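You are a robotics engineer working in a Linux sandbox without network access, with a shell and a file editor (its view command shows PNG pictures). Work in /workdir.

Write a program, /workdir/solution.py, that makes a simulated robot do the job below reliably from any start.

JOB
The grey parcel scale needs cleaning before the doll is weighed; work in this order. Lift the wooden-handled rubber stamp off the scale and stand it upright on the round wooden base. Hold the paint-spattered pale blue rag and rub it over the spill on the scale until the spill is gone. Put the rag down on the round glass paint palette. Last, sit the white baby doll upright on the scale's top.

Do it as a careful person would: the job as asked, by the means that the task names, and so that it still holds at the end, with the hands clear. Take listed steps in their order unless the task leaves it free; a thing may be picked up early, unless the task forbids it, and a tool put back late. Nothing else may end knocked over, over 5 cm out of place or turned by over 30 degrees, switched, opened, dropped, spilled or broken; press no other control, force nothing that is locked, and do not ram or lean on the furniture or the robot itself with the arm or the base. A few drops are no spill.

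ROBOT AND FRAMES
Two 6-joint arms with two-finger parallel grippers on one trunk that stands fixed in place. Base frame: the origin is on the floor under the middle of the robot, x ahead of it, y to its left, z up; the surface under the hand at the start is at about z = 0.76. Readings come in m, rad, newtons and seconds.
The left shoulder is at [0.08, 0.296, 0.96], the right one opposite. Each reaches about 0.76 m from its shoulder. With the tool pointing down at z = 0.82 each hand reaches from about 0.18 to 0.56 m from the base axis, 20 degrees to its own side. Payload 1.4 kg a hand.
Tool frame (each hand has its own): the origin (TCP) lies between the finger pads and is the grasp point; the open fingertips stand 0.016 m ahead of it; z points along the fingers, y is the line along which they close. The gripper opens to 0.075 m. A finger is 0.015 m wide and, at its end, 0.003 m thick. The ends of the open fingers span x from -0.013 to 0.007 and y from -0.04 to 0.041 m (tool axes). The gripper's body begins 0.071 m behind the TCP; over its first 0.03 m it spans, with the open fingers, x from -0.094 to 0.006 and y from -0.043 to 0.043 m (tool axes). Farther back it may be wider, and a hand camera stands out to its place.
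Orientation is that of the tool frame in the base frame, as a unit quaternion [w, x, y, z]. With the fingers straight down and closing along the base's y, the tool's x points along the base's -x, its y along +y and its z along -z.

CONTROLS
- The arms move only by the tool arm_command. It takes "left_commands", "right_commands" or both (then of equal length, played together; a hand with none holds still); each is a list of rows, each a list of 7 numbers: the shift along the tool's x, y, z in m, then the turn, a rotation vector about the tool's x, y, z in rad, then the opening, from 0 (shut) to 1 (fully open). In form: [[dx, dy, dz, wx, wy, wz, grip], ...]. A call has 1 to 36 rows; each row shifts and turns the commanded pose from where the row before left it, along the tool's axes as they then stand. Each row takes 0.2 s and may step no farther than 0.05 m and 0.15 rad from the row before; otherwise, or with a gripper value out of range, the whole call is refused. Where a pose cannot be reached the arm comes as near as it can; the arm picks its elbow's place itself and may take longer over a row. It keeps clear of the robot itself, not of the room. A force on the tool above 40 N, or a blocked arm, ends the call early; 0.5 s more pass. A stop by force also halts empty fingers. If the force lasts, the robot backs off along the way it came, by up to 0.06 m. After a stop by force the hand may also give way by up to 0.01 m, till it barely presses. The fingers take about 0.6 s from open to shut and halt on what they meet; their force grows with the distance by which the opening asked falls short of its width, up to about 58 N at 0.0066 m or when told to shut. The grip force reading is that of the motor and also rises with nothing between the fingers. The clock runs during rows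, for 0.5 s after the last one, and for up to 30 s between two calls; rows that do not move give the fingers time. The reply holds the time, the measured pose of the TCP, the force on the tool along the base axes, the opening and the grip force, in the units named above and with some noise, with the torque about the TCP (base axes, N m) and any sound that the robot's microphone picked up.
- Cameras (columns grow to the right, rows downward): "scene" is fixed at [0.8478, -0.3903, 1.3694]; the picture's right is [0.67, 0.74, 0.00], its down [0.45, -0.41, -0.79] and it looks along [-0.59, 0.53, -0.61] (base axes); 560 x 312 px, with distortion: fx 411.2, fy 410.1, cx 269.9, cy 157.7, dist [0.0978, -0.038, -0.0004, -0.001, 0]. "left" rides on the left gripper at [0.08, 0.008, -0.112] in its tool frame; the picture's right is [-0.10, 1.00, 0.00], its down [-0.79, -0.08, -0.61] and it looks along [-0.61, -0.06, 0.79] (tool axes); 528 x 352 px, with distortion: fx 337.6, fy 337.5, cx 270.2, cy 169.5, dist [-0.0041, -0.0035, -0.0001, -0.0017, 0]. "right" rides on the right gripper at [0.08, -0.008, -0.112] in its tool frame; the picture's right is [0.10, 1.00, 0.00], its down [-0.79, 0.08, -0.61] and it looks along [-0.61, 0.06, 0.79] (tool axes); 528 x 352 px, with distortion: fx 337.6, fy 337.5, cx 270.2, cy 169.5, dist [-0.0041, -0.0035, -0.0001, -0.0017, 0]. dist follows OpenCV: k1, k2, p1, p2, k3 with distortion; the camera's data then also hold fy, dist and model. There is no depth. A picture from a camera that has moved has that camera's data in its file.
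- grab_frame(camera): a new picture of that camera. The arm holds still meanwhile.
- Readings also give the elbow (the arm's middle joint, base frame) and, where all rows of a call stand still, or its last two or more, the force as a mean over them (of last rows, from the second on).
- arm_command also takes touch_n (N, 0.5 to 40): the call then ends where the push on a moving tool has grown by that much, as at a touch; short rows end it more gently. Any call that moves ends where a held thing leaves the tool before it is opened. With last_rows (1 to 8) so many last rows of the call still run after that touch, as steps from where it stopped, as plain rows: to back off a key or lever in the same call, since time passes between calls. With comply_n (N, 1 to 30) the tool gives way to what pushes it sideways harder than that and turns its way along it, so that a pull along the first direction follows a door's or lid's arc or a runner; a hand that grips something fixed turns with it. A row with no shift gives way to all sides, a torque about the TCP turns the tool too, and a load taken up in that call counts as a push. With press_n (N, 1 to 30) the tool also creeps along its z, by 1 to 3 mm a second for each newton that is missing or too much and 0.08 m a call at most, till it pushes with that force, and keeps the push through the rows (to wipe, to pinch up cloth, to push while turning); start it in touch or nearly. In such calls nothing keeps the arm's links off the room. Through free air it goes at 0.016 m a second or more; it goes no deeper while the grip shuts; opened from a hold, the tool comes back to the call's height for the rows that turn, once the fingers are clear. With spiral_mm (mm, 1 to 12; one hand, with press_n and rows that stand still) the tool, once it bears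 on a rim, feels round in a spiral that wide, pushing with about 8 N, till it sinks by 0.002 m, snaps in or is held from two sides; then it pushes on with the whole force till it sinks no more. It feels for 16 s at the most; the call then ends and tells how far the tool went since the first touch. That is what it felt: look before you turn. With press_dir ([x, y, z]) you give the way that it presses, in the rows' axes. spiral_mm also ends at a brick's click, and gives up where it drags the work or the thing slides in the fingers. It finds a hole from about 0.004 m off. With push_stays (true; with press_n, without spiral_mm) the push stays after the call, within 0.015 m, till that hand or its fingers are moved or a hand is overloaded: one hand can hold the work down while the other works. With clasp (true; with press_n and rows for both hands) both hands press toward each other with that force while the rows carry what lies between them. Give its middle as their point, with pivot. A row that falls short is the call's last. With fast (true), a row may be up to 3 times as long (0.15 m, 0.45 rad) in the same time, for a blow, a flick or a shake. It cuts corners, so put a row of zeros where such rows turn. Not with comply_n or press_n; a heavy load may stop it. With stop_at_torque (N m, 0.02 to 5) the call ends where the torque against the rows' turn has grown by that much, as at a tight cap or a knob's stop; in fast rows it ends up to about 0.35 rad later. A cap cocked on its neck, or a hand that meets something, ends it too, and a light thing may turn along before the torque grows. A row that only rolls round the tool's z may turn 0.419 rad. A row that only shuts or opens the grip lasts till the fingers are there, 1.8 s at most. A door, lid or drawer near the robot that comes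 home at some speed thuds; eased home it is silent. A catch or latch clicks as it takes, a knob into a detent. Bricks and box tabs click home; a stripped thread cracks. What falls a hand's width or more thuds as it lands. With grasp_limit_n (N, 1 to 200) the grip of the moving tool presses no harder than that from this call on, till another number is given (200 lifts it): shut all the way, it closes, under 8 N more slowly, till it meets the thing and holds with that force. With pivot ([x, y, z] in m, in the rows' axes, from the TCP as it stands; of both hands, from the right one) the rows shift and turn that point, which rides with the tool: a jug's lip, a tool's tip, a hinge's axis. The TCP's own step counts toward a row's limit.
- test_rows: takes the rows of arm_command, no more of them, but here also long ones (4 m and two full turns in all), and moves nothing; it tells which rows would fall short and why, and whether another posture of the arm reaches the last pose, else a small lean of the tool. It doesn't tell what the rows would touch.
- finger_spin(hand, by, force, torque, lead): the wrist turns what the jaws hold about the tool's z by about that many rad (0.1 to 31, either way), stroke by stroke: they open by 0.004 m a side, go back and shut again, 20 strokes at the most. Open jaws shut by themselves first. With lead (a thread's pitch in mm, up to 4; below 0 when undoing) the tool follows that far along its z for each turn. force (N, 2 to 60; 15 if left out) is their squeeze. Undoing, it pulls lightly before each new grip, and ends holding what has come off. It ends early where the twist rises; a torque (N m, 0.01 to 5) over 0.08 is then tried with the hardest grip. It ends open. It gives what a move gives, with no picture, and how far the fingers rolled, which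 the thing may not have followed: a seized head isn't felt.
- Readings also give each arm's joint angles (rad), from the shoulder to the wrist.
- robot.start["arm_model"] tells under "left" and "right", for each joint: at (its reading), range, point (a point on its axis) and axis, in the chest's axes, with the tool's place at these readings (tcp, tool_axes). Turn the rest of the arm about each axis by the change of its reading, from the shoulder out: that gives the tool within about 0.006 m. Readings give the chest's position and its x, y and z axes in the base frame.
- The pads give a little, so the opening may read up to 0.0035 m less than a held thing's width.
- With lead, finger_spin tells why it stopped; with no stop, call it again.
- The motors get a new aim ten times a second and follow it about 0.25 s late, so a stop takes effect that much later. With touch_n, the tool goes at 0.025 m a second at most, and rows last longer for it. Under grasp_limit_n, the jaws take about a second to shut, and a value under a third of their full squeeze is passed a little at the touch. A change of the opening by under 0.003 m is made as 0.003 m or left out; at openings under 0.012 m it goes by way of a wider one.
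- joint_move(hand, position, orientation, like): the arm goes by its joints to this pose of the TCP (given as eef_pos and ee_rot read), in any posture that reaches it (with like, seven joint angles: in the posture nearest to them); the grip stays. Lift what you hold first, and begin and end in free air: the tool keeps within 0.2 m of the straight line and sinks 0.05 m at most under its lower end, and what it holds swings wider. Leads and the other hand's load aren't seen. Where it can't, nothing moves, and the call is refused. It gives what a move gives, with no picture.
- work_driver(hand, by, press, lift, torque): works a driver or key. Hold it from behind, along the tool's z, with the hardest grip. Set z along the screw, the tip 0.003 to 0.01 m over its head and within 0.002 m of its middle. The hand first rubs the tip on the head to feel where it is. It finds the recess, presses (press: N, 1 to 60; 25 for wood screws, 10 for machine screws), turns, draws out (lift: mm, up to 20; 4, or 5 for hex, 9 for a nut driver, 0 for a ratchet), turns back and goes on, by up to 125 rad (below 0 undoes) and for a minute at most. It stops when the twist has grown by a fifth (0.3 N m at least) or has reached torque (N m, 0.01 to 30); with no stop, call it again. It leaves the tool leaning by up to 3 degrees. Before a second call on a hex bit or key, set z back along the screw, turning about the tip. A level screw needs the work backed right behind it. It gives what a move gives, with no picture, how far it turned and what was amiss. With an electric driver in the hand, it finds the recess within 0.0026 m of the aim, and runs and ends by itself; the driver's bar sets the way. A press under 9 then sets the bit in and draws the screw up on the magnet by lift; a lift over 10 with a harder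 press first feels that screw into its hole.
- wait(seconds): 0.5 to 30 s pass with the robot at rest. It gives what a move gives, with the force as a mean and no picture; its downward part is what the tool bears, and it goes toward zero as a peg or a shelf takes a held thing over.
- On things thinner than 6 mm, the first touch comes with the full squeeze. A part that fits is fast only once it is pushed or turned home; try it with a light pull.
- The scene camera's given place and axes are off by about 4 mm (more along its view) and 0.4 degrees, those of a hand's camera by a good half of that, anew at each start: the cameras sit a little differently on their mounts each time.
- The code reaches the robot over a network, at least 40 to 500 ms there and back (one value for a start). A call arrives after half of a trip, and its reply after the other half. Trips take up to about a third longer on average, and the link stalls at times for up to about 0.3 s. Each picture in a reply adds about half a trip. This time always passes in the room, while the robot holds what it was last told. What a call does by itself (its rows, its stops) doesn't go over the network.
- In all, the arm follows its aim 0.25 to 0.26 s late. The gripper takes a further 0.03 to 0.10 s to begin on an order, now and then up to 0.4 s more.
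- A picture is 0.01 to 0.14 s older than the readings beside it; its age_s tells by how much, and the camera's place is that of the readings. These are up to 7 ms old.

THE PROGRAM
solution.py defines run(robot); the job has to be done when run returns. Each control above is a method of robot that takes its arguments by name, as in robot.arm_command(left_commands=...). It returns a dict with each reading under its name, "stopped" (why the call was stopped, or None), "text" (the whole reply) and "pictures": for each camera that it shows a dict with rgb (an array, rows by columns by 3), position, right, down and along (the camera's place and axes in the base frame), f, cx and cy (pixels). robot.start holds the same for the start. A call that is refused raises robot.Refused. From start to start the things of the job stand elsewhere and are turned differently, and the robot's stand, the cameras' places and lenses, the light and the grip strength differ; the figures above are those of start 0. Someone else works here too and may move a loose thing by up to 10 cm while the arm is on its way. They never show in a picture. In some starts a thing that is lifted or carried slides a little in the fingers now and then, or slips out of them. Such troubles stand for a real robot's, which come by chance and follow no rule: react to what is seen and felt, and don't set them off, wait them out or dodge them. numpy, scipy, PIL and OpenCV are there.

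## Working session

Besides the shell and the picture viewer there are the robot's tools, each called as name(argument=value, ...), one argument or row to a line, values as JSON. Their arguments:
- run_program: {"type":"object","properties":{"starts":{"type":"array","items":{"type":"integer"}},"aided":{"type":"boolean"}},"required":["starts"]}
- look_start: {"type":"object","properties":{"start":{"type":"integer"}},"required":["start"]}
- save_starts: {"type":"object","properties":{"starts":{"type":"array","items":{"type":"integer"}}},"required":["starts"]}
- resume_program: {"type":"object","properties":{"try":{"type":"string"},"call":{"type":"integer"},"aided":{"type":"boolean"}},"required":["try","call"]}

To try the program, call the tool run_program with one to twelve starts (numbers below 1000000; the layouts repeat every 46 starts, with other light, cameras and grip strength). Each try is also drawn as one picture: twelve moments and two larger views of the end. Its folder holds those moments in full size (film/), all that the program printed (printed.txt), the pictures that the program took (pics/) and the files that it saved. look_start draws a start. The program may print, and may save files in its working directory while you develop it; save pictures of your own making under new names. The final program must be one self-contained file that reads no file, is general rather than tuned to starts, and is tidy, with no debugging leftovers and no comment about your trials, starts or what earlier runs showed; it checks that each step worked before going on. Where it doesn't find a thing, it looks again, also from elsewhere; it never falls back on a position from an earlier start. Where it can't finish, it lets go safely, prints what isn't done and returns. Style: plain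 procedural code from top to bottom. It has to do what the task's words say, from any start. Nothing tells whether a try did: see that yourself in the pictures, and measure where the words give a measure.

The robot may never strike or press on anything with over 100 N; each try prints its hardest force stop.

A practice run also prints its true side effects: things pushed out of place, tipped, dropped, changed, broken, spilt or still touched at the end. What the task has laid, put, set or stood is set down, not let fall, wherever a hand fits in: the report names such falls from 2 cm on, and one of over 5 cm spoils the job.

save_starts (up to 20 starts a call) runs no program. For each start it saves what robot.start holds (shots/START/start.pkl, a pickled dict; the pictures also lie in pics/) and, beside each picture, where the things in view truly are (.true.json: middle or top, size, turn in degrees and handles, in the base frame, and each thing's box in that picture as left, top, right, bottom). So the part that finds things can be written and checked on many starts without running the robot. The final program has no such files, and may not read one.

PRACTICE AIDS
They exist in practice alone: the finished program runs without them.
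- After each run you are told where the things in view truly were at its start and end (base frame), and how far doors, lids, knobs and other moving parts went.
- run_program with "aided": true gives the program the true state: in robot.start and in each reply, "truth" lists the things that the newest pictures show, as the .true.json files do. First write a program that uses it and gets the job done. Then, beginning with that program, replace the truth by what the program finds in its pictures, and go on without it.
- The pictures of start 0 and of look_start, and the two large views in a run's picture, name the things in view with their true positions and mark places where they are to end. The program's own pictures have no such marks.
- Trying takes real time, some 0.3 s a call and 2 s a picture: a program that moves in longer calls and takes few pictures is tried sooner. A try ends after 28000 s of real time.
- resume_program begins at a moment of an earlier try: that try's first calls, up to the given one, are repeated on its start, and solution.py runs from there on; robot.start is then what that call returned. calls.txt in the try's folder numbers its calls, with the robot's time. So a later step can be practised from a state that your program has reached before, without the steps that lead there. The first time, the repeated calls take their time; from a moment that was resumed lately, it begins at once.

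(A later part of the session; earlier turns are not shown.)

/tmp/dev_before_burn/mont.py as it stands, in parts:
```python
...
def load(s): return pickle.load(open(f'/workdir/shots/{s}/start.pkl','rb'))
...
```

```bash
cd /workdir; cmp solution.py dev/clean.py && echo clean build; ls runs/052_start4025 runs/052_start4025/film; ls runs/052_start4025/pics | grep png | tr '\n' ' '; echo; cat runs/052_start4025/pics/$(ls runs/052_start4025/pics | grep json | tail -1) | head -c 700
```

```text
clean build
runs/052_start4025:
calls.txt
film
film.png
pics
printed.txt
solution.py

runs/052_start4025/film:
00_0s.png
01_12s.png
02_38s.png
03_56s.png
04_71s.png
05_92s.png
06_114s.png
07_136s.png
08_161s.png
09_182s.png
10_226s.png
11_254s.png
000_left.png 000_right.png 000_scene.png 004_scene.png 007_left.png 010_left.png 013_left.png 017_right.png 020_right.png 023_right.png 025_right.png 027_right.png 033_right.png 037_right.png 039_right.png 046_right.png 047_scene.png 051_scene.png 075_right.png 080_left.png 085_left.png 087_scene.png 105_right.png 107_right.png 112_left.png 118_scene.png 138_right.png 141_right.png 144_left.png 149_scene.png 155_left.png 159_right.png 161_right.png 165_right.png 168_right.png 171_right.png 173_right.png 177_right.png 181_right.png 186_right.png 187_scene.png 191_scene.png 211_right.png 
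{"position": [0.1925, -0.0727, 1.0843], "right": [-0.8964, 0.4432, -0.0113], "down": [0.3283, 0.6808, 0.6547], "along": [0.2979, 0.5832, -0.7558], "f": 337.6, "cx": 270.2, "cy": 169.5, "fy": 337.5, "dist": [-0.0041, -0.0035, -0.0001, -0.0017, 0], "model": "radial", "age_s": 0.022}
```

View /workdir/runs/052_start4025/film.png

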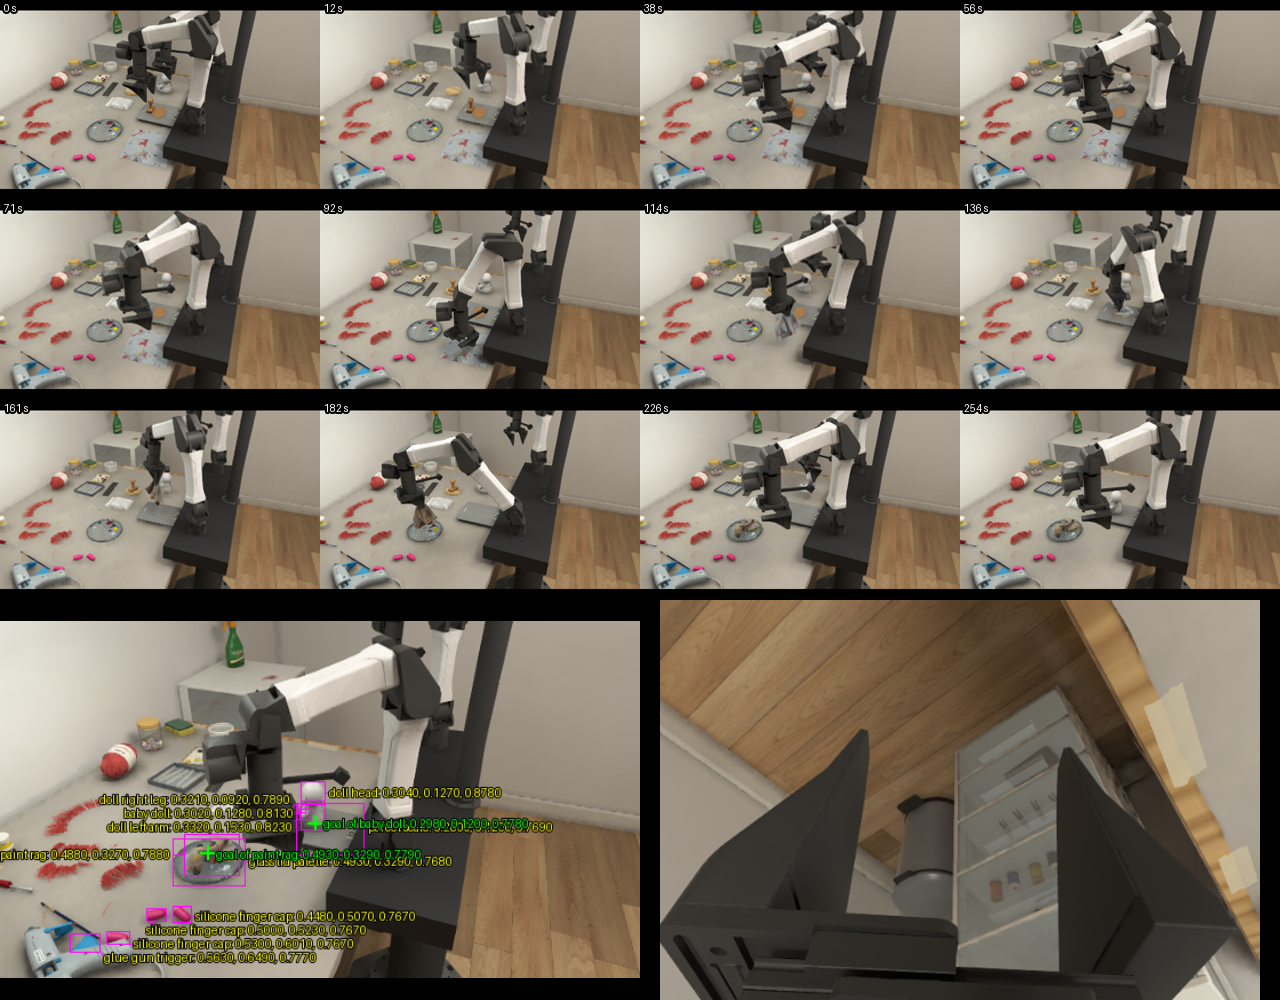

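```bash
cd /workdir/dev; cat > v_clean.py <<'E'
import sys,glob,json,re,cv2,numpy as np
def crop(f,p,half,size=210):
    c=json.load(open(f[:-4]+'.json')); im=cv2.imread(f); d=np.array(p)-c['position']; z=d@c['along']
    u,v=c['cx']+c['f']*(d@c['right'])/z,c['cy']+c['f']*(d@c['down'])/z; s=size/(2*half*c['f']/z)
    out=cv2.warpAffine(im,np.array([[s,0,size/2-s*u],[0,s,size/2-s*v]]),(size,size))
    return np.clip(out*max(1,190/np.percentile(out,95)),0,255).astype(np.uint8)
tiles=[]
for d in sorted(glob.glob(f'/workdir/runs/{sys.argv[1]}_*')):
    P=sorted(glob.glob(d+'/pics/*.png')); L=[i for i,f in enumerate(P) if f.endswith('left.png')][-1]
    R=[f for f in P[L:] if f.endswith('right.png')]
    def ahead(f,k,z):
        c=json.load(open(f[:-4]+'.json')); r=np.array(c['along'])-k*np.array(c['down']); return c['position']+r*(z-c['position'][2])/r[2]
    row=[crop(R[0],ahead(R[0],0.2,0.778),0.14),crop(P[L],ahead(P[L],0.2,0.778),0.15),crop(R[-1],ahead(R[-1],0.15,0.8),0.16)]
    cv2.putText(row[0],d.split('start')[-1],(3,16),0,0.55,(0,255,255),2); tiles.append(np.hstack(row))
if len(tiles)%2: tiles.append(tiles[0]*0)
cv2.imwrite('m2.png',np.vstack([np.hstack(tiles[i:i+2]) for i in range(0,len(tiles),2)]))
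E
python v_clean.py 052
```

```text
(no output)
```

View /workdir/dev/m2.png

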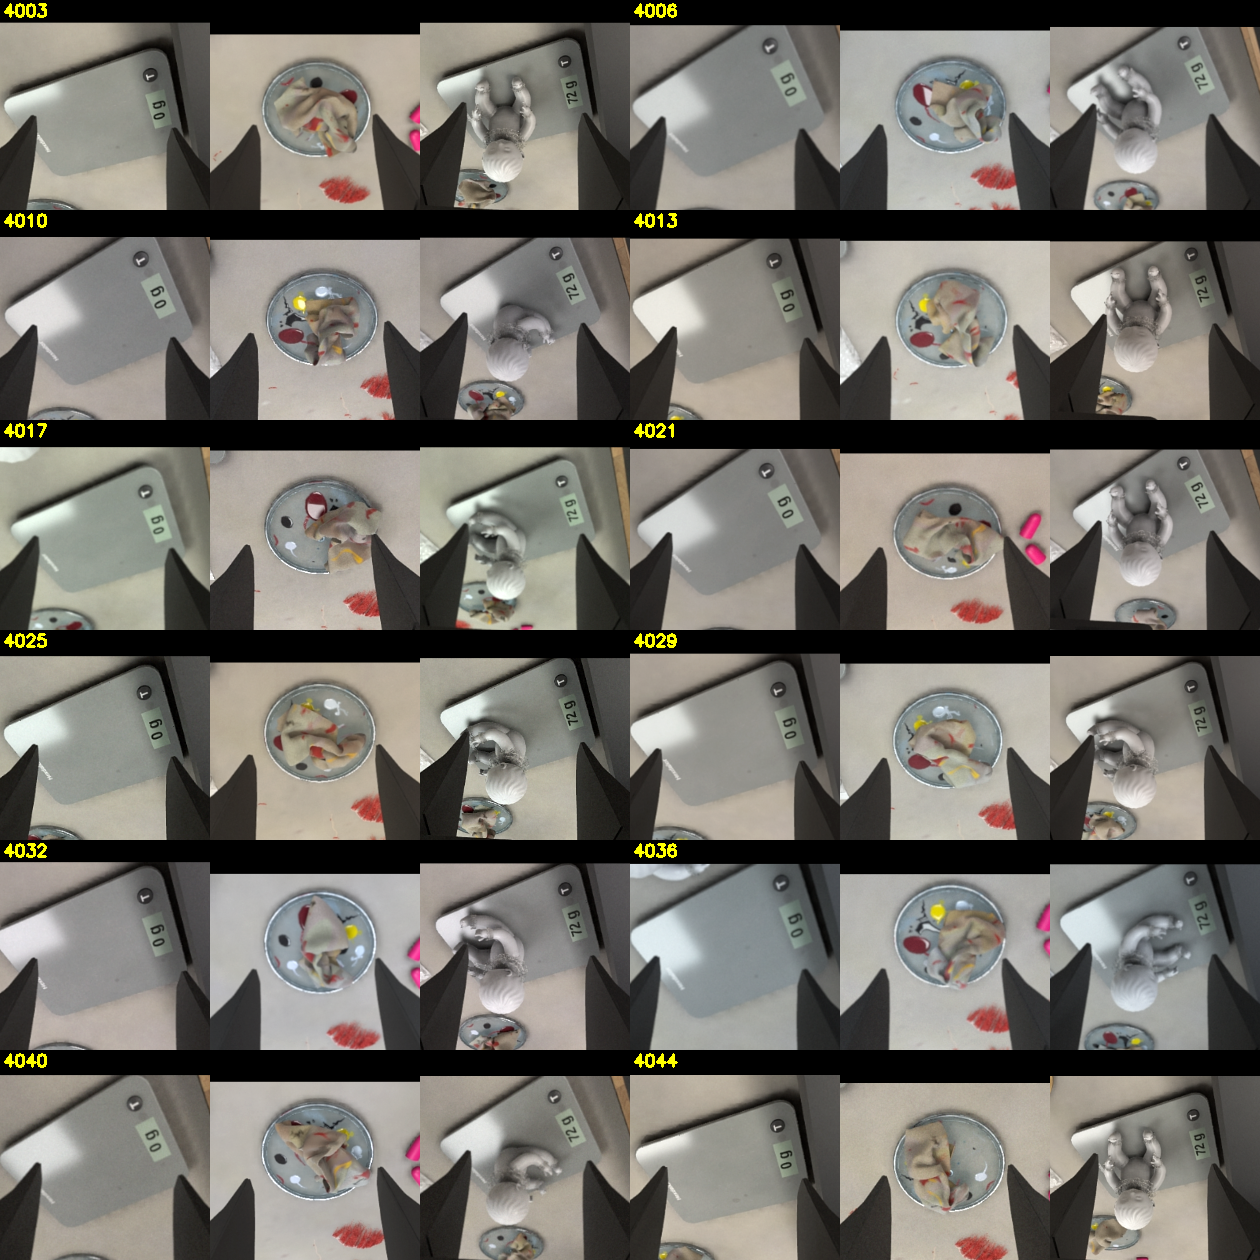

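run_program(
  starts=[4050,4054,4058,4061,4065,4069,4073,4080,4084,4088,44,45],
)

```text
start 4050: the program ran to its end; ended at 226 s after 179 calls; force stops 0; side effects: none; picture: runs/053_start4050/film.png
truly, at the start (base frame, m): rubber stamp middle [0.433, 0.107, 0.817], turned -140.0 degrees; display base top [0.647, -0.09, 0.771], turned -123.0 degrees; paint rag middle [0.353, 0.358, 0.761], its own corners [[0.243, 0.451, 0.761], [0.258, 0.254, 0.761], [0.456, 0.268, 0.761], [0.441, 0.465, 0.761]], 100% lying open; glass lid palette middle [0.585, 0.366, 0.768], turned 14.0 degrees; baby doll middle [0.287, -0.089, 0.795], turned 123.0 degrees; parcel scale pan top [0.398, 0.12, 0.778], turned -90.0 degrees; doll head middle [0.285, -0.09, 0.86], turned to -0.0 degrees (shut 0.0, open 90.0); doll right arm middle [0.253, -0.07, 0.805], turned to -0.0 degrees (shut 0.0, open 60.0); doll left arm middle [0.29, -0.128, 0.805], turned to -0.0 degrees (shut 0.0, open 60.0); doll right leg middle [0.247, -0.085, 0.771], turned to -0.0 degrees (shut 0.0, open 80.0); doll left leg middle [0.275, -0.127, 0.771], turned to -0.0 degrees (shut 0.0, open 80.0); parcel scale tare button middle [0.294, 0.065, 0.779], slid to -0.0 (shut 0.0, open 0.002); parcel scale middle [0.38, 0.12, 0.769], turned -90.0 degrees; display base middle [0.647, -0.09, 0.766], turned -123.0 degrees; moss bag middle [0.629, 0.09, 0.77]
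truly, at the end (base frame, m): rubber stamp middle [0.64, -0.097, 0.811], turned -152.0 degrees; display base top [0.647, -0.09, 0.771], turned -123.0 degrees; paint rag middle [0.58, 0.375, 0.789], its own corners [[0.54, 0.372, 0.774], [0.556, 0.361, 0.776], [0.623, 0.344, 0.774], [0.648, 0.365, 0.771]], 24% lying open; glass lid palette middle [0.585, 0.366, 0.768], turned 14.0 degrees; baby doll middle [0.407, 0.128, 0.813], turned 132.0 degrees; doll right arm middle [0.37, 0.141, 0.823], turned to -0.0 degrees (shut 0.0, open 60.0); doll head middle [0.405, 0.126, 0.878], turned to 0.1 degrees (shut 0.0, open 90.0); silicone finger cap middle [0.548, 0.507, 0.767], turned 161.0 degrees; doll right leg middle [0.367, 0.126, 0.789], turned to 0.0 degrees (shut 0.0, open 80.0); parcel scale middle [0.38, 0.12, 0.769], turned -90.0 degrees; doll left arm middle [0.417, 0.09, 0.823], turned to -0.0 degrees (shut 0.0, open 60.0); parcel scale tare button middle [0.294, 0.065, 0.779], slid to -0.0 (shut 0.0, open 0.002); silicone finger cap middle [0.6, 0.523, 0.767], turned -137.0 degrees
truly, parts that move: doll head turns from 0 (shut) to 90 (open) degrees: -0 at the start, -0 to 0.1 on the way, 0.1 at the end; doll right arm turns from 0 (shut) to 60 (open) degrees: -0 at the start, -0 to -0 on the way, -0 at the end; doll left arm turns from 0 (shut) to 60 (open) degrees: -0 at the start, -0 to -0 on the way, -0 at the end; doll right leg turns from 0 (shut) to 80 (open) degrees: -0 at the start, -0 to -0 on the way, 0 at the end; doll left leg turns from 0 (shut) to 80 (open) degrees: -0 at the start, -0 to -0 on the way, 0 at the end; parcel scale tare button slides from 0 (shut) to 2 (open) mm: -0 at the start, -0 to -0 on the way, -0 at the end
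Done: find the things
Done: stand the stamp on the wooden base
Done: wipe the spill off the scale
Done: put the rag on the palette
Done: sit the doll on the scale

start 4054: the program ran to its end; ended at 259 s after 183 calls; force stops 0; side effects: none; picture: runs/053_start4054/film.png
truly, at the start (base frame, m): rubber stamp middle [0.334, 0.117, 0.817], turned 106.0 degrees; display base top [0.496, -0.093, 0.771], turned -20.0 degrees; paint rag middle [0.253, 0.358, 0.761], its own corners [[0.143, 0.451, 0.761], [0.158, 0.254, 0.761], [0.356, 0.268, 0.761], [0.341, 0.465, 0.761]], 100% lying open; glass lid palette middle [0.501, 0.324, 0.768], turned -178.0 degrees; baby doll middle [0.277, -0.239, 0.795], turned 72.0 degrees; parcel scale pan top [0.298, 0.12, 0.778], turned -90.0 degrees; parcel scale tare button middle [0.194, 0.065, 0.779], slid to -0.0 (shut 0.0, open 0.002); doll right arm middle [0.271, -0.2, 0.805], turned to -0.0 degrees (shut 0.0, open 60.0); parcel scale middle [0.28, 0.12, 0.769], turned -90.0 degrees; doll head middle [0.275, -0.238, 0.86], turned to 0.0 degrees (shut 0.0, open 90.0); doll right leg middle [0.256, -0.205, 0.771], turned to -0.0 degrees (shut 0.0, open 80.0); doll left leg middle [0.239, -0.253, 0.771], turned to -0.0 degrees (shut 0.0, open 80.0); display base middle [0.496, -0.093, 0.766], turned -20.0 degrees; moss bag middle [0.529, 0.09, 0.77]; glue trimming middle [0.602, 0.188, 0.761], its own corners [[0.588, 0.2, 0.761], [0.603, 0.182, 0.761], [0.614, 0.18, 0.761], [0.616, 0.187, 0.761]], 100% lying open; silicone finger cap middle [0.448, 0.507, 0.767], turned 161.0 degrees
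truly, at the end (base frame, m): rubber stamp middle [0.492, -0.091, 0.811], turned 77.0 degrees; display base top [0.496, -0.093, 0.771], turned -20.0 degrees; paint rag middle [0.486, 0.323, 0.788], its own corners [[0.523, 0.361, 0.774], [0.462, 0.272, 0.777], [0.453, 0.304, 0.773], [0.488, 0.358, 0.776]], 23% lying open; glass lid palette middle [0.501, 0.324, 0.768], turned -178.0 degrees; baby doll middle [0.302, 0.124, 0.813], turned 116.0 degrees; parcel scale pan top [0.298, 0.12, 0.778], turned -90.0 degrees; silicone finger cap middle [0.448, 0.507, 0.767], turned 161.0 degrees; doll right arm middle [0.27, 0.147, 0.823], turned to -0.0 degrees (shut 0.0, open 60.0); doll head middle [0.3, 0.123, 0.878], turned to -1.9 degrees (shut 0.0, open 90.0); silicone finger cap middle [0.5, 0.523, 0.767], turned -137.0 degrees; parcel scale middle [0.28, 0.12, 0.769], turned -90.0 degrees; doll left arm middle [0.301, 0.085, 0.823], turned to -0.0 degrees (shut 0.0, open 60.0); doll left leg middle [0.286, 0.087, 0.789], turned to 0.0 degrees (shut 0.0, open 80.0); silicone finger cap middle [0.53, 0.601, 0.767], turned -161.0 degrees
truly, parts that move: parcel scale tare button slides from 0 (shut) to 2 (open) mm: -0 at the start, -0 to -0 on the way, -0 at the end; doll right arm turns from 0 (shut) to 60 (open) degrees: -0 at the start, -0 to -0 on the way, -0 at the end; doll head turns from 0 (shut) to 90 (open) degrees: 0 at the start, -1.9 to 0 on the way, -1.9 at the end; doll right leg turns from 0 (shut) to 80 (open) degrees: -0 at the start, -0 to -0 on the way, 0 at the end; doll left leg turns from 0 (shut) to 80 (open) degrees: -0 at the start, -0 to -0 on the way, 0 at the end; doll left arm turns from 0 (shut) to 60 (open) degrees: -0 at the start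, -0 to -0 on the way, -0 at the end; glue gun trigger turns from 0 (shut) to 17 (open) degrees: -0 at the start, -0 to -0 on the way, -0 at the end
Done: find the things
Done: stand the stamp on the wooden base
Done: wipe the spill off the scale
Done: put the rag on the palette
Done: sit the doll on the scale

start 4058: the program ran to its end; ended at 222 s after 189 calls; force stops 0; side effects: none; picture: runs/053_start4058/film.png
truly, at the start (base frame, m): rubber stamp middle [0.359, 0.064, 0.817], turned 43.0 degrees; display base top [0.51, -0.117, 0.771], turned 166.0 degrees; paint rag middle [0.253, 0.308, 0.761], its own corners [[0.143, 0.401, 0.761], [0.158, 0.204, 0.761], [0.356, 0.218, 0.761], [0.341, 0.415, 0.761]], 100% lying open; glass lid palette middle [0.483, 0.3, 0.768], turned 165.0 degrees; baby doll middle [0.314, -0.293, 0.795], turned 46.0 degrees; parcel scale pan top [0.298, 0.07, 0.778], turned -90.0 degrees; doll right arm middle [0.325, -0.255, 0.805], turned to -0.0 degrees (shut 0.0, open 60.0); doll head middle [0.313, -0.292, 0.86], turned to -0.0 degrees (shut 0.0, open 90.0); parcel scale tare button middle [0.194, 0.015, 0.779], slid to -0.0 (shut 0.0, open 0.002); parcel scale middle [0.28, 0.07, 0.769], turned -90.0 degrees; doll right leg middle [0.309, -0.253, 0.771], turned to 0.0 degrees (shut 0.0, open 80.0); display base middle [0.51, -0.117, 0.766], turned 166.0 degrees; doll left arm middle [0.277, -0.305, 0.805], turned to -0.0 degrees (shut 0.0, open 60.0); doll left leg middle [0.274, -0.29, 0.771], turned to -0.0 degrees (shut 0.0, open 80.0); moss bag middle [0.529, 0.04, 0.77]; yarn comb middle [0.67, -0.09, 0.762], turned -82.0 degrees
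truly, at the end (base frame, m): rubber stamp middle [0.505, -0.123, 0.811], turned 13.0 degrees; display base top [0.51, -0.117, 0.771], turned 166.0 degrees; paint rag middle [0.483, 0.309, 0.788], its own corners [[0.452, 0.338, 0.774], [0.435, 0.299, 0.774], [0.558, 0.307, 0.771], [0.545, 0.333, 0.77]], 24% lying open; glass lid palette middle [0.483, 0.3, 0.768], turned 165.0 degrees; baby doll middle [0.3, 0.067, 0.813], turned 103.0 degrees; parcel scale pan top [0.298, 0.07, 0.778], turned -90.0 degrees; silicone finger cap middle [0.448, 0.457, 0.767], turned 161.0 degrees; silicone finger cap middle [0.5, 0.473, 0.767], turned -137.0 degrees; doll right arm middle [0.274, 0.097, 0.823], turned to -0.0 degrees (shut 0.0, open 60.0); doll head middle [0.298, 0.067, 0.878], turned to -0.0 degrees (shut 0.0, open 90.0); silicone finger cap middle [0.53, 0.551, 0.767], turned -161.0 degrees; parcel scale middle [0.28, 0.07, 0.769], turned -90.0 degrees; doll left arm middle [0.29, 0.029, 0.823], turned to -0.0 degrees (shut 0.0, open 60.0); doll left leg middle [0.275, 0.035, 0.789], turned to 0.0 degrees (shut 0.0, open 80.0); glue gun trigger middle [0.563, 0.599, 0.777], turned to -0.0 degrees (shut 0.0, open 17.0); parcel scale tare button middle [0.194, 0.015, 0.779], slid to -0.0 (shut 0.0, open 0.002)
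truly, parts that move: doll right arm turns from 0 (shut) to 60 (open) degrees: -0 at the start, -0 to -0 on the way, -0 at the end; doll head turns from 0 (shut) to 90 (open) degrees: -0 at the start, -0 to -0 on the way, -0 at the end; parcel scale tare button slides from 0 (shut) to 2 (open) mm: -0 at the start, -0 to -0 on the way, -0 at the end; doll right leg turns from 0 (shut) to 80 (open) degrees: 0 at the start, 0 to 0 on the way, 0 at the end; doll left arm turns from 0 (shut) to 60 (open) degrees: -0 at the start, -0 to -0 on the way, -0 at the end; doll left leg turns from 0 (shut) to 80 (open) degrees: -0 at the start, -0 to -0 on the way, 0 at the end; glue gun trigger turns from 0 (shut) to 17 (open) degrees: -0 at the start, -0 to -0 on the way, -0 at the end
Done: find the things
Done: stand the stamp on the wooden base
Done: wipe the spill off the scale
Done: put the rag on the palette
Done: sit the doll on the scale

start 4061: the program ran to its end; ended at 252 s after 185 calls; force stops 0; side effects: none; picture: runs/053_start4061/film.png
truly, at the start (base frame, m): rubber stamp middle [0.357, 0.119, 0.817], turned -99.0 degrees; display base top [0.52, -0.066, 0.771], turned 46.0 degrees; paint rag middle [0.253, 0.358, 0.761], its own corners [[0.143, 0.451, 0.761], [0.158, 0.254, 0.761], [0.356, 0.268, 0.761], [0.341, 0.465, 0.761]], 100% lying open; glass lid palette middle [0.515, 0.368, 0.768], turned -93.0 degrees; baby doll middle [0.231, -0.064, 0.795], turned -108.0 degrees; parcel scale pan top [0.298, 0.12, 0.778], turned -90.0 degrees; doll head middle [0.233, -0.065, 0.86], turned to 0.0 degrees (shut 0.0, open 90.0); doll left arm middle [0.259, -0.037, 0.805], turned to -0.0 degrees (shut 0.0, open 60.0);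 doll right arm middle [0.238, -0.103, 0.805], turned to -0.0 degrees (shut 0.0, open 60.0); doll left leg middle [0.268, -0.049, 0.771], turned to -0.0 degrees (shut 0.0, open 80.0); doll right leg middle [0.253, -0.098, 0.771], turned to -0.0 degrees (shut 0.0, open 80.0); parcel scale tare button middle [0.194, 0.065, 0.779], slid to -0.0 (shut 0.0, open 0.002); parcel scale middle [0.28, 0.12, 0.769], turned -90.0 degrees; display base middle [0.52, -0.066, 0.766], turned 46.0 degrees; moss bag middle [0.529, 0.09, 0.77]; silicone finger cap middle [0.448, 0.507, 0.767], turned 161.0 degrees
truly, at the end (base frame, m): rubber stamp middle [0.509, -0.069, 0.811], turned -125.0 degrees; display base top [0.52, -0.066, 0.771], turned 46.0 degrees; paint rag middle [0.509, 0.379, 0.787], its own corners [[0.561, 0.363, 0.774], [0.464, 0.354, 0.782], [0.465, 0.385, 0.776], [0.563, 0.393, 0.78]], 26% lying open; glass lid palette middle [0.515, 0.368, 0.768], turned -93.0 degrees; baby doll middle [0.297, 0.119, 0.813], turned -100.0 degrees; parcel scale pan top [0.298, 0.12, 0.778], turned -90.0 degrees; silicone finger cap middle [0.448, 0.507, 0.767], turned 161.0 degrees; doll left arm middle [0.322, 0.15, 0.823], turned to -0.0 degrees (shut 0.0, open 60.0); doll head middle [0.299, 0.119, 0.878], turned to -0.0 degrees (shut 0.0, open 90.0); silicone finger cap middle [0.5, 0.523, 0.767], turned -137.0 degrees; doll left leg middle [0.332, 0.139, 0.789], turned to 0.0 degrees (shut 0.0, open 80.0); parcel scale middle [0.28, 0.12, 0.769], turned -90.0 degrees; doll right arm middle [0.309, 0.082, 0.823], turned to -0.0 degrees (shut 0.0, open 60.0); doll right leg middle [0.324, 0.089, 0.789], turned to 0.0 degrees (shut 0.0, open 80.0); silicone finger cap middle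 [0.53, 0.601, 0.767], turned -161.0 degrees
truly, parts that move: doll head turns from 0 (shut) to 90 (open) degrees: 0 at the start, 0 to 0 on the way, -0 at the end; doll left arm turns from 0 (shut) to 60 (open) degrees: -0 at the start, -0 to -0 on the way, -0 at the end; doll right arm turns from 0 (shut) to 60 (open) degrees: -0 at the start, -0 to -0 on the way, -0 at the end; doll left leg turns from 0 (shut) to 80 (open) degrees: -0 at the start, -0 to -0 on the way, 0 at the end; doll right leg turns from 0 (shut) to 80 (open) degrees: -0 at the start, -0 to -0 on the way, 0 at the end; parcel scale tare button slides from 0 (shut) to 2 (open) mm: -0 at the start, -0 to -0 on the way, -0 at the end; glue gun trigger turns from 0 (shut) to 17 (open) degrees: -0 at the start, -0 to -0 on the way, -0 at the end
Done: find the things
Done: stand the stamp on the wooden base
Done: wipe the spill off the scale
Done: put the rag on the palette
Done: sit the doll on the scale

start 4065: the program ran to its end; ended at 273 s after 184 calls; force stops 0; side effects: none; picture: runs/053_start4065/film.png
truly, at the start (base frame, m): rubber stamp middle [0.339, 0.131, 0.817], turned 95.0 degrees; display base top [0.524, -0.14, 0.771], turned 81.0 degrees; paint rag middle [0.253, 0.358, 0.761], its own corners [[0.143, 0.451, 0.761], [0.158, 0.254, 0.761], [0.356, 0.268, 0.761], [0.341, 0.465, 0.761]], 100% lying open; glass lid palette middle [0.495, 0.369, 0.768], turned -13.0 degrees; baby doll middle [0.357, -0.217, 0.795], turned -52.0 degrees; parcel scale pan top [0.298, 0.12, 0.778], turned -90.0 degrees; doll left arm middle [0.35, -0.178, 0.805], turned to -0.0 degrees (shut 0.0, open 60.0); doll head middle [0.359, -0.216, 0.86], turned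 to 0.0 degrees (shut 0.0, open 90.0); parcel scale middle [0.28, 0.12, 0.769], turned -90.0 degrees; doll left leg middle [0.366, -0.178, 0.771], turned to -0.0 degrees (shut 0.0, open 80.0); doll right arm middle [0.393, -0.233, 0.805], turned to -0.0 degrees (shut 0.0, open 60.0); doll right leg middle [0.397, -0.218, 0.771], turned to -0.0 degrees (shut 0.0, open 80.0); moss bag middle [0.529, 0.09, 0.77]; display base middle [0.524, -0.14, 0.766], turned 81.0 degrees; glue trimming middle [0.602, 0.188, 0.761], its own corners [[0.588, 0.201, 0.761], [0.603, 0.182, 0.761], [0.614, 0.18, 0.761], [0.615, 0.187, 0.761]], 100% lying open; silicone finger cap middle [0.448, 0.508, 0.767], turned 161.0 degrees
truly, at the end (base frame, m): rubber stamp middle [0.514, -0.142, 0.811], turned 94.0 degrees; display base top [0.524, -0.14, 0.771], turned 81.0 degrees; paint rag middle [0.508, 0.372, 0.786], its own corners [[0.529, 0.363, 0.775], [0.449, 0.371, 0.777], [0.485, 0.381, 0.777], [0.59, 0.389, 0.761]], 25% lying open; glass lid palette middle [0.495, 0.369, 0.768], turned -13.0 degrees; baby doll middle [0.3, 0.118, 0.813], turned -8.0 degrees; parcel scale pan top [0.298, 0.12, 0.778], turned -90.0 degrees; silicone finger cap middle [0.448, 0.508, 0.767], turned 161.0 degrees; doll left arm middle [0.268, 0.141, 0.823], turned to -0.0 degrees (shut 0.0, open 60.0); doll head middle [0.3, 0.119, 0.878], turned to 0.1 degrees (shut 0.0, open 90.0); doll left leg middle [0.279, 0.152, 0.789], turned to 0.0 degrees (shut 0.0, open 80.0); doll right arm middle [0.337, 0.131, 0.823], turned to -0.0 degrees (shut 0.0, open 60.0); doll right leg middle [0.329, 0.145, 0.789], turned to 0.0 degrees (shut 0.0, open 80.0); silicone finger cap middle [0.5, 0.523, 0.767],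 turned -137.0 degrees; parcel scale middle [0.28, 0.12, 0.769], turned -90.0 degrees; silicone finger cap middle [0.53, 0.601, 0.767], turned -161.0 degrees
truly, parts that move: doll left arm turns from 0 (shut) to 60 (open) degrees: -0 at the start, -0 to -0 on the way, -0 at the end; doll head turns from 0 (shut) to 90 (open) degrees: 0 at the start, 0 to 0.1 on the way, 0.1 at the end; doll left leg turns from 0 (shut) to 80 (open) degrees: -0 at the start, -0 to -0 on the way, 0 at the end; doll right arm turns from 0 (shut) to 60 (open) degrees: -0 at the start, -0 to -0 on the way, -0 at the end; doll right leg turns from 0 (shut) to 80 (open) degrees: -0 at the start, -0 to -0 on the way, 0 at the end; parcel scale tare button slides from 0 (shut) to 2 (open) mm: -0 at the start, -0 to -0 on the way, -0 at the end; glue gun stand turns from 70 (shut) to 0 (open) degrees: 0 at the start, 0 to 0 on the way, 0 at the end
Done: find the things
Done: stand the stamp on the wooden base
Done: wipe the spill off the scale
Done: put the rag on the palette
Done: sit the doll on the scale

start 4069: the program ran to its end; ended at 248 s after 204 calls; force stops 0; side effects: none; picture: runs/053_start4069/film.png
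truly, at the start (base frame, m): rubber stamp middle [0.357, 0.073, 0.817], turned 74.0 degrees; display base top [0.516, -0.143, 0.771], turned -122.0 degrees; paint rag middle [0.253, 0.308, 0.761], its own corners [[0.143, 0.401, 0.761], [0.158, 0.204, 0.761], [0.356, 0.218, 0.761], [0.341, 0.415, 0.761]], 100% lying open; glass lid palette middle [0.484, 0.292, 0.768], turned 75.0 degrees; baby doll middle [0.228, -0.196, 0.795], turned 173.0 degrees; parcel scale pan top [0.298, 0.07, 0.778], turned -90.0 degrees; doll head middle [0.228, -0.198, 0.86], turned to 0.0 degrees (shut 0.0, open 90.0); parcel scale tare button middle [0.194, 0.015, 0.779], slid to -0.0 (shut 0.0, open 0.002); parcel scale middle [0.28, 0.07, 0.769], turned -90.0 degrees; doll left arm middle [0.26, -0.218, 0.805], turned to -0.0 degrees (shut 0.0, open 60.0); doll right arm middle [0.191, -0.21, 0.805], turned to -0.0 degrees (shut 0.0, open 60.0); doll right leg middle [0.199, -0.224, 0.771], turned to -0.0 degrees (shut 0.0, open 80.0); display base middle [0.516, -0.143, 0.766], turned -122.0 degrees; moss bag middle [0.529, 0.04, 0.77]; silicone finger cap middle [0.448, 0.457, 0.767], turned 161.0 degrees; yarn comb middle [0.67, -0.09, 0.762], turned -82.0 degrees
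truly, at the end (base frame, m): rubber stamp middle [0.516, -0.142, 0.811], turned 42.0 degrees; display base top [0.516, -0.143, 0.771], turned -122.0 degrees; paint rag middle [0.494, 0.303, 0.783], its own corners [[0.475, 0.316, 0.776], [0.417, 0.295, 0.771], [0.57, 0.265, 0.762], [0.585, 0.307, 0.761]], 32% lying open; glass lid palette middle [0.484, 0.292, 0.768], turned 75.0 degrees; baby doll middle [0.298, 0.071, 0.813], turned -156.0 degrees; parcel scale pan top [0.298, 0.07, 0.778], turned -90.0 degrees; silicone finger cap middle [0.448, 0.457, 0.767], turned 161.0 degrees; silicone finger cap middle [0.5, 0.473, 0.767], turned -137.0 degrees; doll head middle [0.299, 0.069, 0.878], turned to -0.0 degrees (shut 0.0, open 90.0); silicone finger cap middle [0.53, 0.551, 0.767], turned -161.0 degrees; doll left arm middle [0.337, 0.068, 0.823], turned to -0.0 degrees (shut 0.0, open 60.0); parcel scale middle [0.28, 0.07, 0.769], turned -90.0 degrees; glue gun trigger middle [0.563, 0.599, 0.777], turned to -0.0 degrees (shut 0.0, open 17.0); doll right arm middle [0.274, 0.04, 0.823], turned to -0.0 degrees (shut 0.0, open 60.0); doll left leg middle [0.334, 0.053, 0.789], turned to 0.0 degrees (shut 0.0, open 80.0); hot glue gun middle [0.579, 0.592, 0.777], turned -30.0 degrees
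truly, parts that move: doll head turns from 0 (shut) to 90 (open) degrees: 0 at the start, 0 to 0 on the way, -0 at the end; parcel scale tare button slides from 0 (shut) to 2 (open) mm: -0 at the start, -0 to -0 on the way, -0 at the end; doll left arm turns from 0 (shut) to 60 (open) degrees: -0 at the start, -0 to -0 on the way, -0 at the end; doll right arm turns from 0 (shut) to 60 (open) degrees: -0 at the start, -0 to -0 on the way, -0 at the end; doll right leg turns from 0 (shut) to 80 (open) degrees: -0 at the start, -0 to -0 on the way, 0 at the end; doll left leg turns from 0 (shut) to 80 (open) degrees: -0 at the start, -0 to -0 on the way, 0 at the end; glue gun trigger turns from 0 (shut) to 17 (open) degrees: -0 at the start, -0 to -0 on the way, -0 at the end; glue gun switch slides from 0 (shut) to 8 (open) mm: 8 at the start, 8 to 8 on the way, 8 at the end
Done: find the things
Done: stand the stamp on the wooden base
Done: wipe the spill off the scale
Done: put the rag on the palette
Done: sit the doll on the scale

start 4073: the program ran to its end; ended at 239 s after 167 calls; force stops 0; side effects: none; picture: runs/053_start4073/film.png
truly, at the start (base frame, m): rubber stamp middle [0.437, 0.015, 0.817], turned -33.0 degrees; display base top [0.619, -0.167, 0.771], turned 72.0 degrees; paint rag middle [0.353, 0.258, 0.761], its own corners [[0.243, 0.351, 0.761], [0.258, 0.154, 0.761], [0.456, 0.168, 0.761], [0.441, 0.365, 0.761]], 100% lying open; glass lid palette middle [0.593, 0.278, 0.768], turned -9.0 degrees; baby doll middle [0.313, -0.222, 0.795], turned 121.0 degrees; parcel scale pan top [0.398, 0.02, 0.778], turned -90.0 degrees; doll head middle [0.311, -0.223, 0.86], turned to -0.0 degrees (shut 0.0, open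 90.0); parcel scale tare button middle [0.294, -0.035, 0.779], slid to -0.0 (shut 0.0, open 0.002); doll right arm middle [0.279, -0.202, 0.805], turned to -0.0 degrees (shut 0.0, open 60.0); parcel scale middle [0.38, 0.02, 0.769], turned -90.0 degrees; doll right leg middle [0.273, -0.216, 0.771], turned to 0.0 degrees (shut 0.0, open 80.0); doll left arm middle [0.315, -0.261, 0.805], turned to -0.0 degrees (shut 0.0, open 60.0); doll left leg middle [0.3, -0.26, 0.771], turned to 0.0 degrees (shut 0.0, open 80.0); display base middle [0.619, -0.167, 0.766], turned 72.0 degrees; moss bag middle [0.629, -0.01, 0.77]; silicone finger cap middle [0.548, 0.408, 0.767], turned 161.0 degrees
truly, at the end (base frame, m): rubber stamp middle [0.628, -0.167, 0.811], turned -59.0 degrees; display base top [0.619, -0.167, 0.771], turned 72.0 degrees; paint rag middle [0.598, 0.274, 0.786], its own corners [[0.568, 0.348, 0.77], [0.585, 0.253, 0.777], [0.642, 0.289, 0.774], [0.639, 0.334, 0.77]], 29% lying open; glass lid palette middle [0.593, 0.278, 0.768], turned -9.0 degrees; baby doll middle [0.397, 0.018, 0.813], turned 148.0 degrees; parcel scale pan top [0.398, 0.02, 0.778], turned -90.0 degrees; silicone finger cap middle [0.548, 0.408, 0.767], turned 161.0 degrees; silicone finger cap middle [0.6, 0.423, 0.767], turned -137.0 degrees
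truly, parts that move: doll head turns from 0 (shut) to 90 (open) degrees: -0 at the start, -0.1 to -0 on the way, -0.1 at the end; parcel scale tare button slides from 0 (shut) to 2 (open) mm: -0 at the start, -0 to -0 on the way, -0 at the end; doll right arm turns from 0 (shut) to 60 (open) degrees: -0 at the start, -0 to -0 on the way, -0 at the end; doll right leg turns from 0 (shut) to 80 (open) degrees: 0 at the start, 0 to 0 on the way, 0 at the end; doll left arm turns from 0 (shut) to 60 (open) degrees: -0 at the start, -0 to -0 on the way, -0 at the end; doll left leg turns from 0 (shut) to 80 (open) degrees: 0 at the start, 0 to 0 on the way, 0 at the end; glue gun trigger turns from 0 (shut) to 17 (open) degrees: -0 at the start, -0 to -0 on the way, -0 at the end; glue gun switch slides from 0 (shut) to 8 (open) mm: 8 at the start, 8 to 8 on the way, 8 at the end
Done: find the things
Done: stand the stamp on the wooden base
Done: wipe the spill off the scale
Done: put the rag on the palette
Done: sit the doll on the scale

start 4080: the program ran to its end; ended at 234 s after 175 calls; force stops 0; side effects: none; picture: runs/053_start4080/film.png
truly, at the start (base frame, m): rubber stamp middle [0.336, 0.119, 0.817], turned -158.0 degrees; display base top [0.528, -0.129, 0.771], turned -176.0 degrees; paint rag middle [0.253, 0.358, 0.761], its own corners [[0.143, 0.451, 0.761], [0.158, 0.254, 0.761], [0.356, 0.268, 0.761], [0.341, 0.465, 0.761]], 100% lying open; glass lid palette middle [0.481, 0.348, 0.768], turned -87.0 degrees; baby doll middle [0.269, -0.058, 0.795], turned 172.0 degrees; parcel scale pan top [0.298, 0.12, 0.778], turned -90.0 degrees; doll head middle [0.269, -0.06, 0.86], turned to -0.0 degrees (shut 0.0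, open 90.0); doll right arm middle [0.232, -0.071, 0.805], turned to -0.0 degrees (shut 0.0, open 60.0); doll left arm middle [0.301, -0.081, 0.805], turned to -0.0 degrees (shut 0.0, open 60.0); doll right leg middle [0.239, -0.085, 0.771], turned to -0.0 degrees (shut 0.0, open 80.0); doll left leg middle [0.29, -0.092, 0.771], turned to -0.0 degrees (shut 0.0, open 80.0); parcel scale tare button middle [0.194, 0.065, 0.779], slid to -0.0 (shut 0.0, open 0.002); silicone finger cap middle [0.448, 0.508, 0.767], turned 161.0 degrees; parcel scale middle [0.28, 0.12, 0.769], turned -90.0 degrees; silicone finger cap middle [0.5, 0.523, 0.767], turned -137.0 degrees; silicone finger cap middle [0.53, 0.601, 0.767], turned -161.0 degrees
truly, at the end (base frame, m): rubber stamp middle [0.522, -0.131, 0.811], turned 166.0 degrees; display base top [0.528, -0.129, 0.771], turned -176.0 degrees; paint rag middle [0.482, 0.362, 0.788], its own corners [[0.505, 0.391, 0.774], [0.466, 0.339, 0.781], [0.444, 0.369, 0.774], [0.521, 0.398, 0.772]], 23% lying open; glass lid palette middle [0.481, 0.348, 0.768], turned -87.0 degrees; baby doll middle [0.301, 0.119, 0.813], turned -176.0 degrees; parcel scale pan top [0.298, 0.12, 0.778], turned -90.0 degrees; silicone finger cap middle [0.448, 0.508, 0.767], turned 161.0 degrees; doll head middle [0.301, 0.117, 0.878], turned to -0.1 degrees (shut 0.0, open 90.0); silicone finger cap middle [0.5, 0.523, 0.767], turned -137.0 degrees; doll right arm middle [0.268, 0.098, 0.823], turned to -0.0 degrees (shut 0.0, open 60.0); parcel scale middle [0.28, 0.12, 0.769], turned -90.0 degrees; doll left arm middle [0.337, 0.103, 0.823], turned to -0.0 degrees (shut 0.0, open 60.0); silicone finger cap middle [0.53, 0.601, 0.767], turned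 -161.0 degrees; doll right leg middle [0.278, 0.086, 0.789], turned to 0.0 degrees (shut 0.0, open 80.0); doll left leg middle [0.329, 0.09, 0.789], turned to 0.0 degrees (shut 0.0, open 80.0); parcel scale tare button middle [0.194, 0.065, 0.779], slid to -0.0 (shut 0.0, open 0.002)
truly, parts that move: doll head turns from 0 (shut) to 90 (open) degrees: -0 at the start, -0.1 to -0 on the way, -0.1 at the end; doll right arm turns from 0 (shut) to 60 (open) degrees: -0 at the start, -0 to -0 on the way, -0 at the end; doll left arm turns from 0 (shut) to 60 (open) degrees: -0 at the start, -0 to -0 on the way, -0 at the end; doll right leg turns from 0 (shut) to 80 (open) degrees: -0 at the start, -0 to -0 on the way, 0 at the end; doll left leg turns from 0 (shut) to 80 (open) degrees: -0 at the start, -0 to -0 on the way, 0 at the end; parcel scale tare button slides from 0 (shut) to 2 (open) mm: -0 at the start, -0 to -0 on the way, -0 at the end; glue gun trigger turns from 0 (shut) to 17 (open) degrees: -0 at the start, -0 to -0 on the way, -0 at the end
Done: find the things
Done: stand the stamp on the wooden base
Done: wipe the spill off the scale
Done: put the rag on the palette
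Done: sit the doll on the scale

start 4084: the program ran to its end; ended at 342 s after 314 calls; force stops 0; side effects: none; picture: runs/053_start4084/film.png
truly, at the start (base frame, m): rubber stamp middle [0.353, 0.137, 0.817], turned -63.0 degrees; display base top [0.407, -0.159, 0.771], turned -37.0 degrees; paint rag middle [0.253, 0.358, 0.761], its own corners [[0.143, 0.451, 0.761], [0.158, 0.254, 0.761], [0.356, 0.268, 0.761], [0.341, 0.465, 0.761]], 100% lying open; glass lid palette middle [0.52, 0.356, 0.768], turned -88.0 degrees; baby doll middle [0.215, -0.072, 0.795], turned -122.0 degrees; parcel scale pan top [0.298, 0.12, 0.778], turned -90.0 degrees; doll head middle [0.217, -0.073, 0.86], turned to -0.0 degrees (shut 0.0, open 90.0); doll left arm middle [0.249, -0.053, 0.805], turned to -0.0 degrees (shut 0.0, open 60.0); doll right arm middle [0.212, -0.111, 0.805], turned to -0.0 degrees (shut 0.0, open 60.0); doll left leg middle [0.255, -0.067, 0.771], turned to -0.0 degrees (shut 0.0, open 80.0); doll right leg middle [0.228, -0.11, 0.771], turned to -0.0 degrees (shut 0.0, open 80.0); parcel scale tare button middle [0.194, 0.065, 0.779], slid to -0.0 (shut 0.0, open 0.002); parcel scale middle [0.28, 0.12, 0.769], turned -90.0 degrees; display base middle [0.407, -0.159, 0.766], turned -37.0 degrees; silicone finger cap middle [0.448, 0.507, 0.767], turned 161.0 degrees; moss bag middle [0.529, 0.09, 0.77]
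truly, at the end (base frame, m): rubber stamp middle [0.403, -0.158, 0.811], turned -95.0 degrees; display base top [0.407, -0.159, 0.771], turned -37.0 degrees; paint rag middle [0.521, 0.329, 0.788], its own corners [[0.581, 0.344, 0.772], [0.481, 0.343, 0.774], [0.502, 0.349, 0.776], [0.61, 0.36, 0.761]], 25% lying open; glass lid palette middle [0.52, 0.356, 0.768], turned -88.0 degrees; baby doll middle [0.296, 0.117, 0.813], turned -117.0 degrees; silicone finger cap middle [0.448, 0.507, 0.767], turned 161.0 degrees; doll head middle [0.298, 0.116, 0.878], turned to -0.0 degrees (shut 0.0, open 90.0); doll left arm middle [0.328, 0.14, 0.823], turned to -0.0 degrees (shut 0.0, open 60.0); silicone finger cap middle [0.5, 0.523, 0.767], turned -137.0 degrees; doll left leg middle [0.336, 0.126, 0.789], turned to 0.0 degrees (shut 0.0, open 80.0); parcel scale middle [0.28, 0.12, 0.769], turned -90.0 degrees; doll right arm middle [0.297, 0.078, 0.823], turned to -0.0 degrees (shut 0.0, open 60.0); display base middle [0.407, -0.159, 0.766], turned -37.0 degrees; doll right leg middle [0.313, 0.08, 0.789], turned to 0.0 degrees (shut 0.0, open 80.0); silicone finger cap middle [0.53, 0.601, 0.767], turned -161.0 degrees; parcel scale tare button middle [0.194, 0.065, 0.779], slid to -0.0 (shut 0.0, open 0.002)
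truly, parts that move: doll head turns from 0 (shut) to 90 (open) degrees: -0 at the start, -0 to -0 on the way, -0 at the end; doll left arm turns from 0 (shut) to 60 (open) degrees: -0 at the start, -0 to -0 on the way, -0 at the end; doll right arm turns from 0 (shut) to 60 (open) degrees: -0 at the start, -0 to -0 on the way, -0 at the end; doll left leg turns from 0 (shut) to 80 (open) degrees: -0 at the start, -0 to -0 on the way, 0 at the end; doll right leg turns from 0 (shut) to 80 (open) degrees: -0 at the start, -0 to -0 on the way, 0 at the end; parcel scale tare button slides from 0 (shut) to 2 (open) mm: -0 at the start, -0 to -0 on the way, -0 at the end; glue gun trigger turns from 0 (shut) to 17 (open) degrees: -0 at the start, -0 to -0 on the way, -0 at the end; glue gun stand turns from 70 (shut) to 0 (open) degrees: 0 at the start, 0 to 0 on the way, 0 at the end
Done: find the things
Done: stand the stamp on the wooden base
Done: wipe the spill off the scale
Done: put the rag on the palette
Done: sit the doll on the scale

start 4088: the program ran to its end; ended at 290 s after 173 calls; force stops 0; side effects: none; picture: runs/053_start4088/film.png
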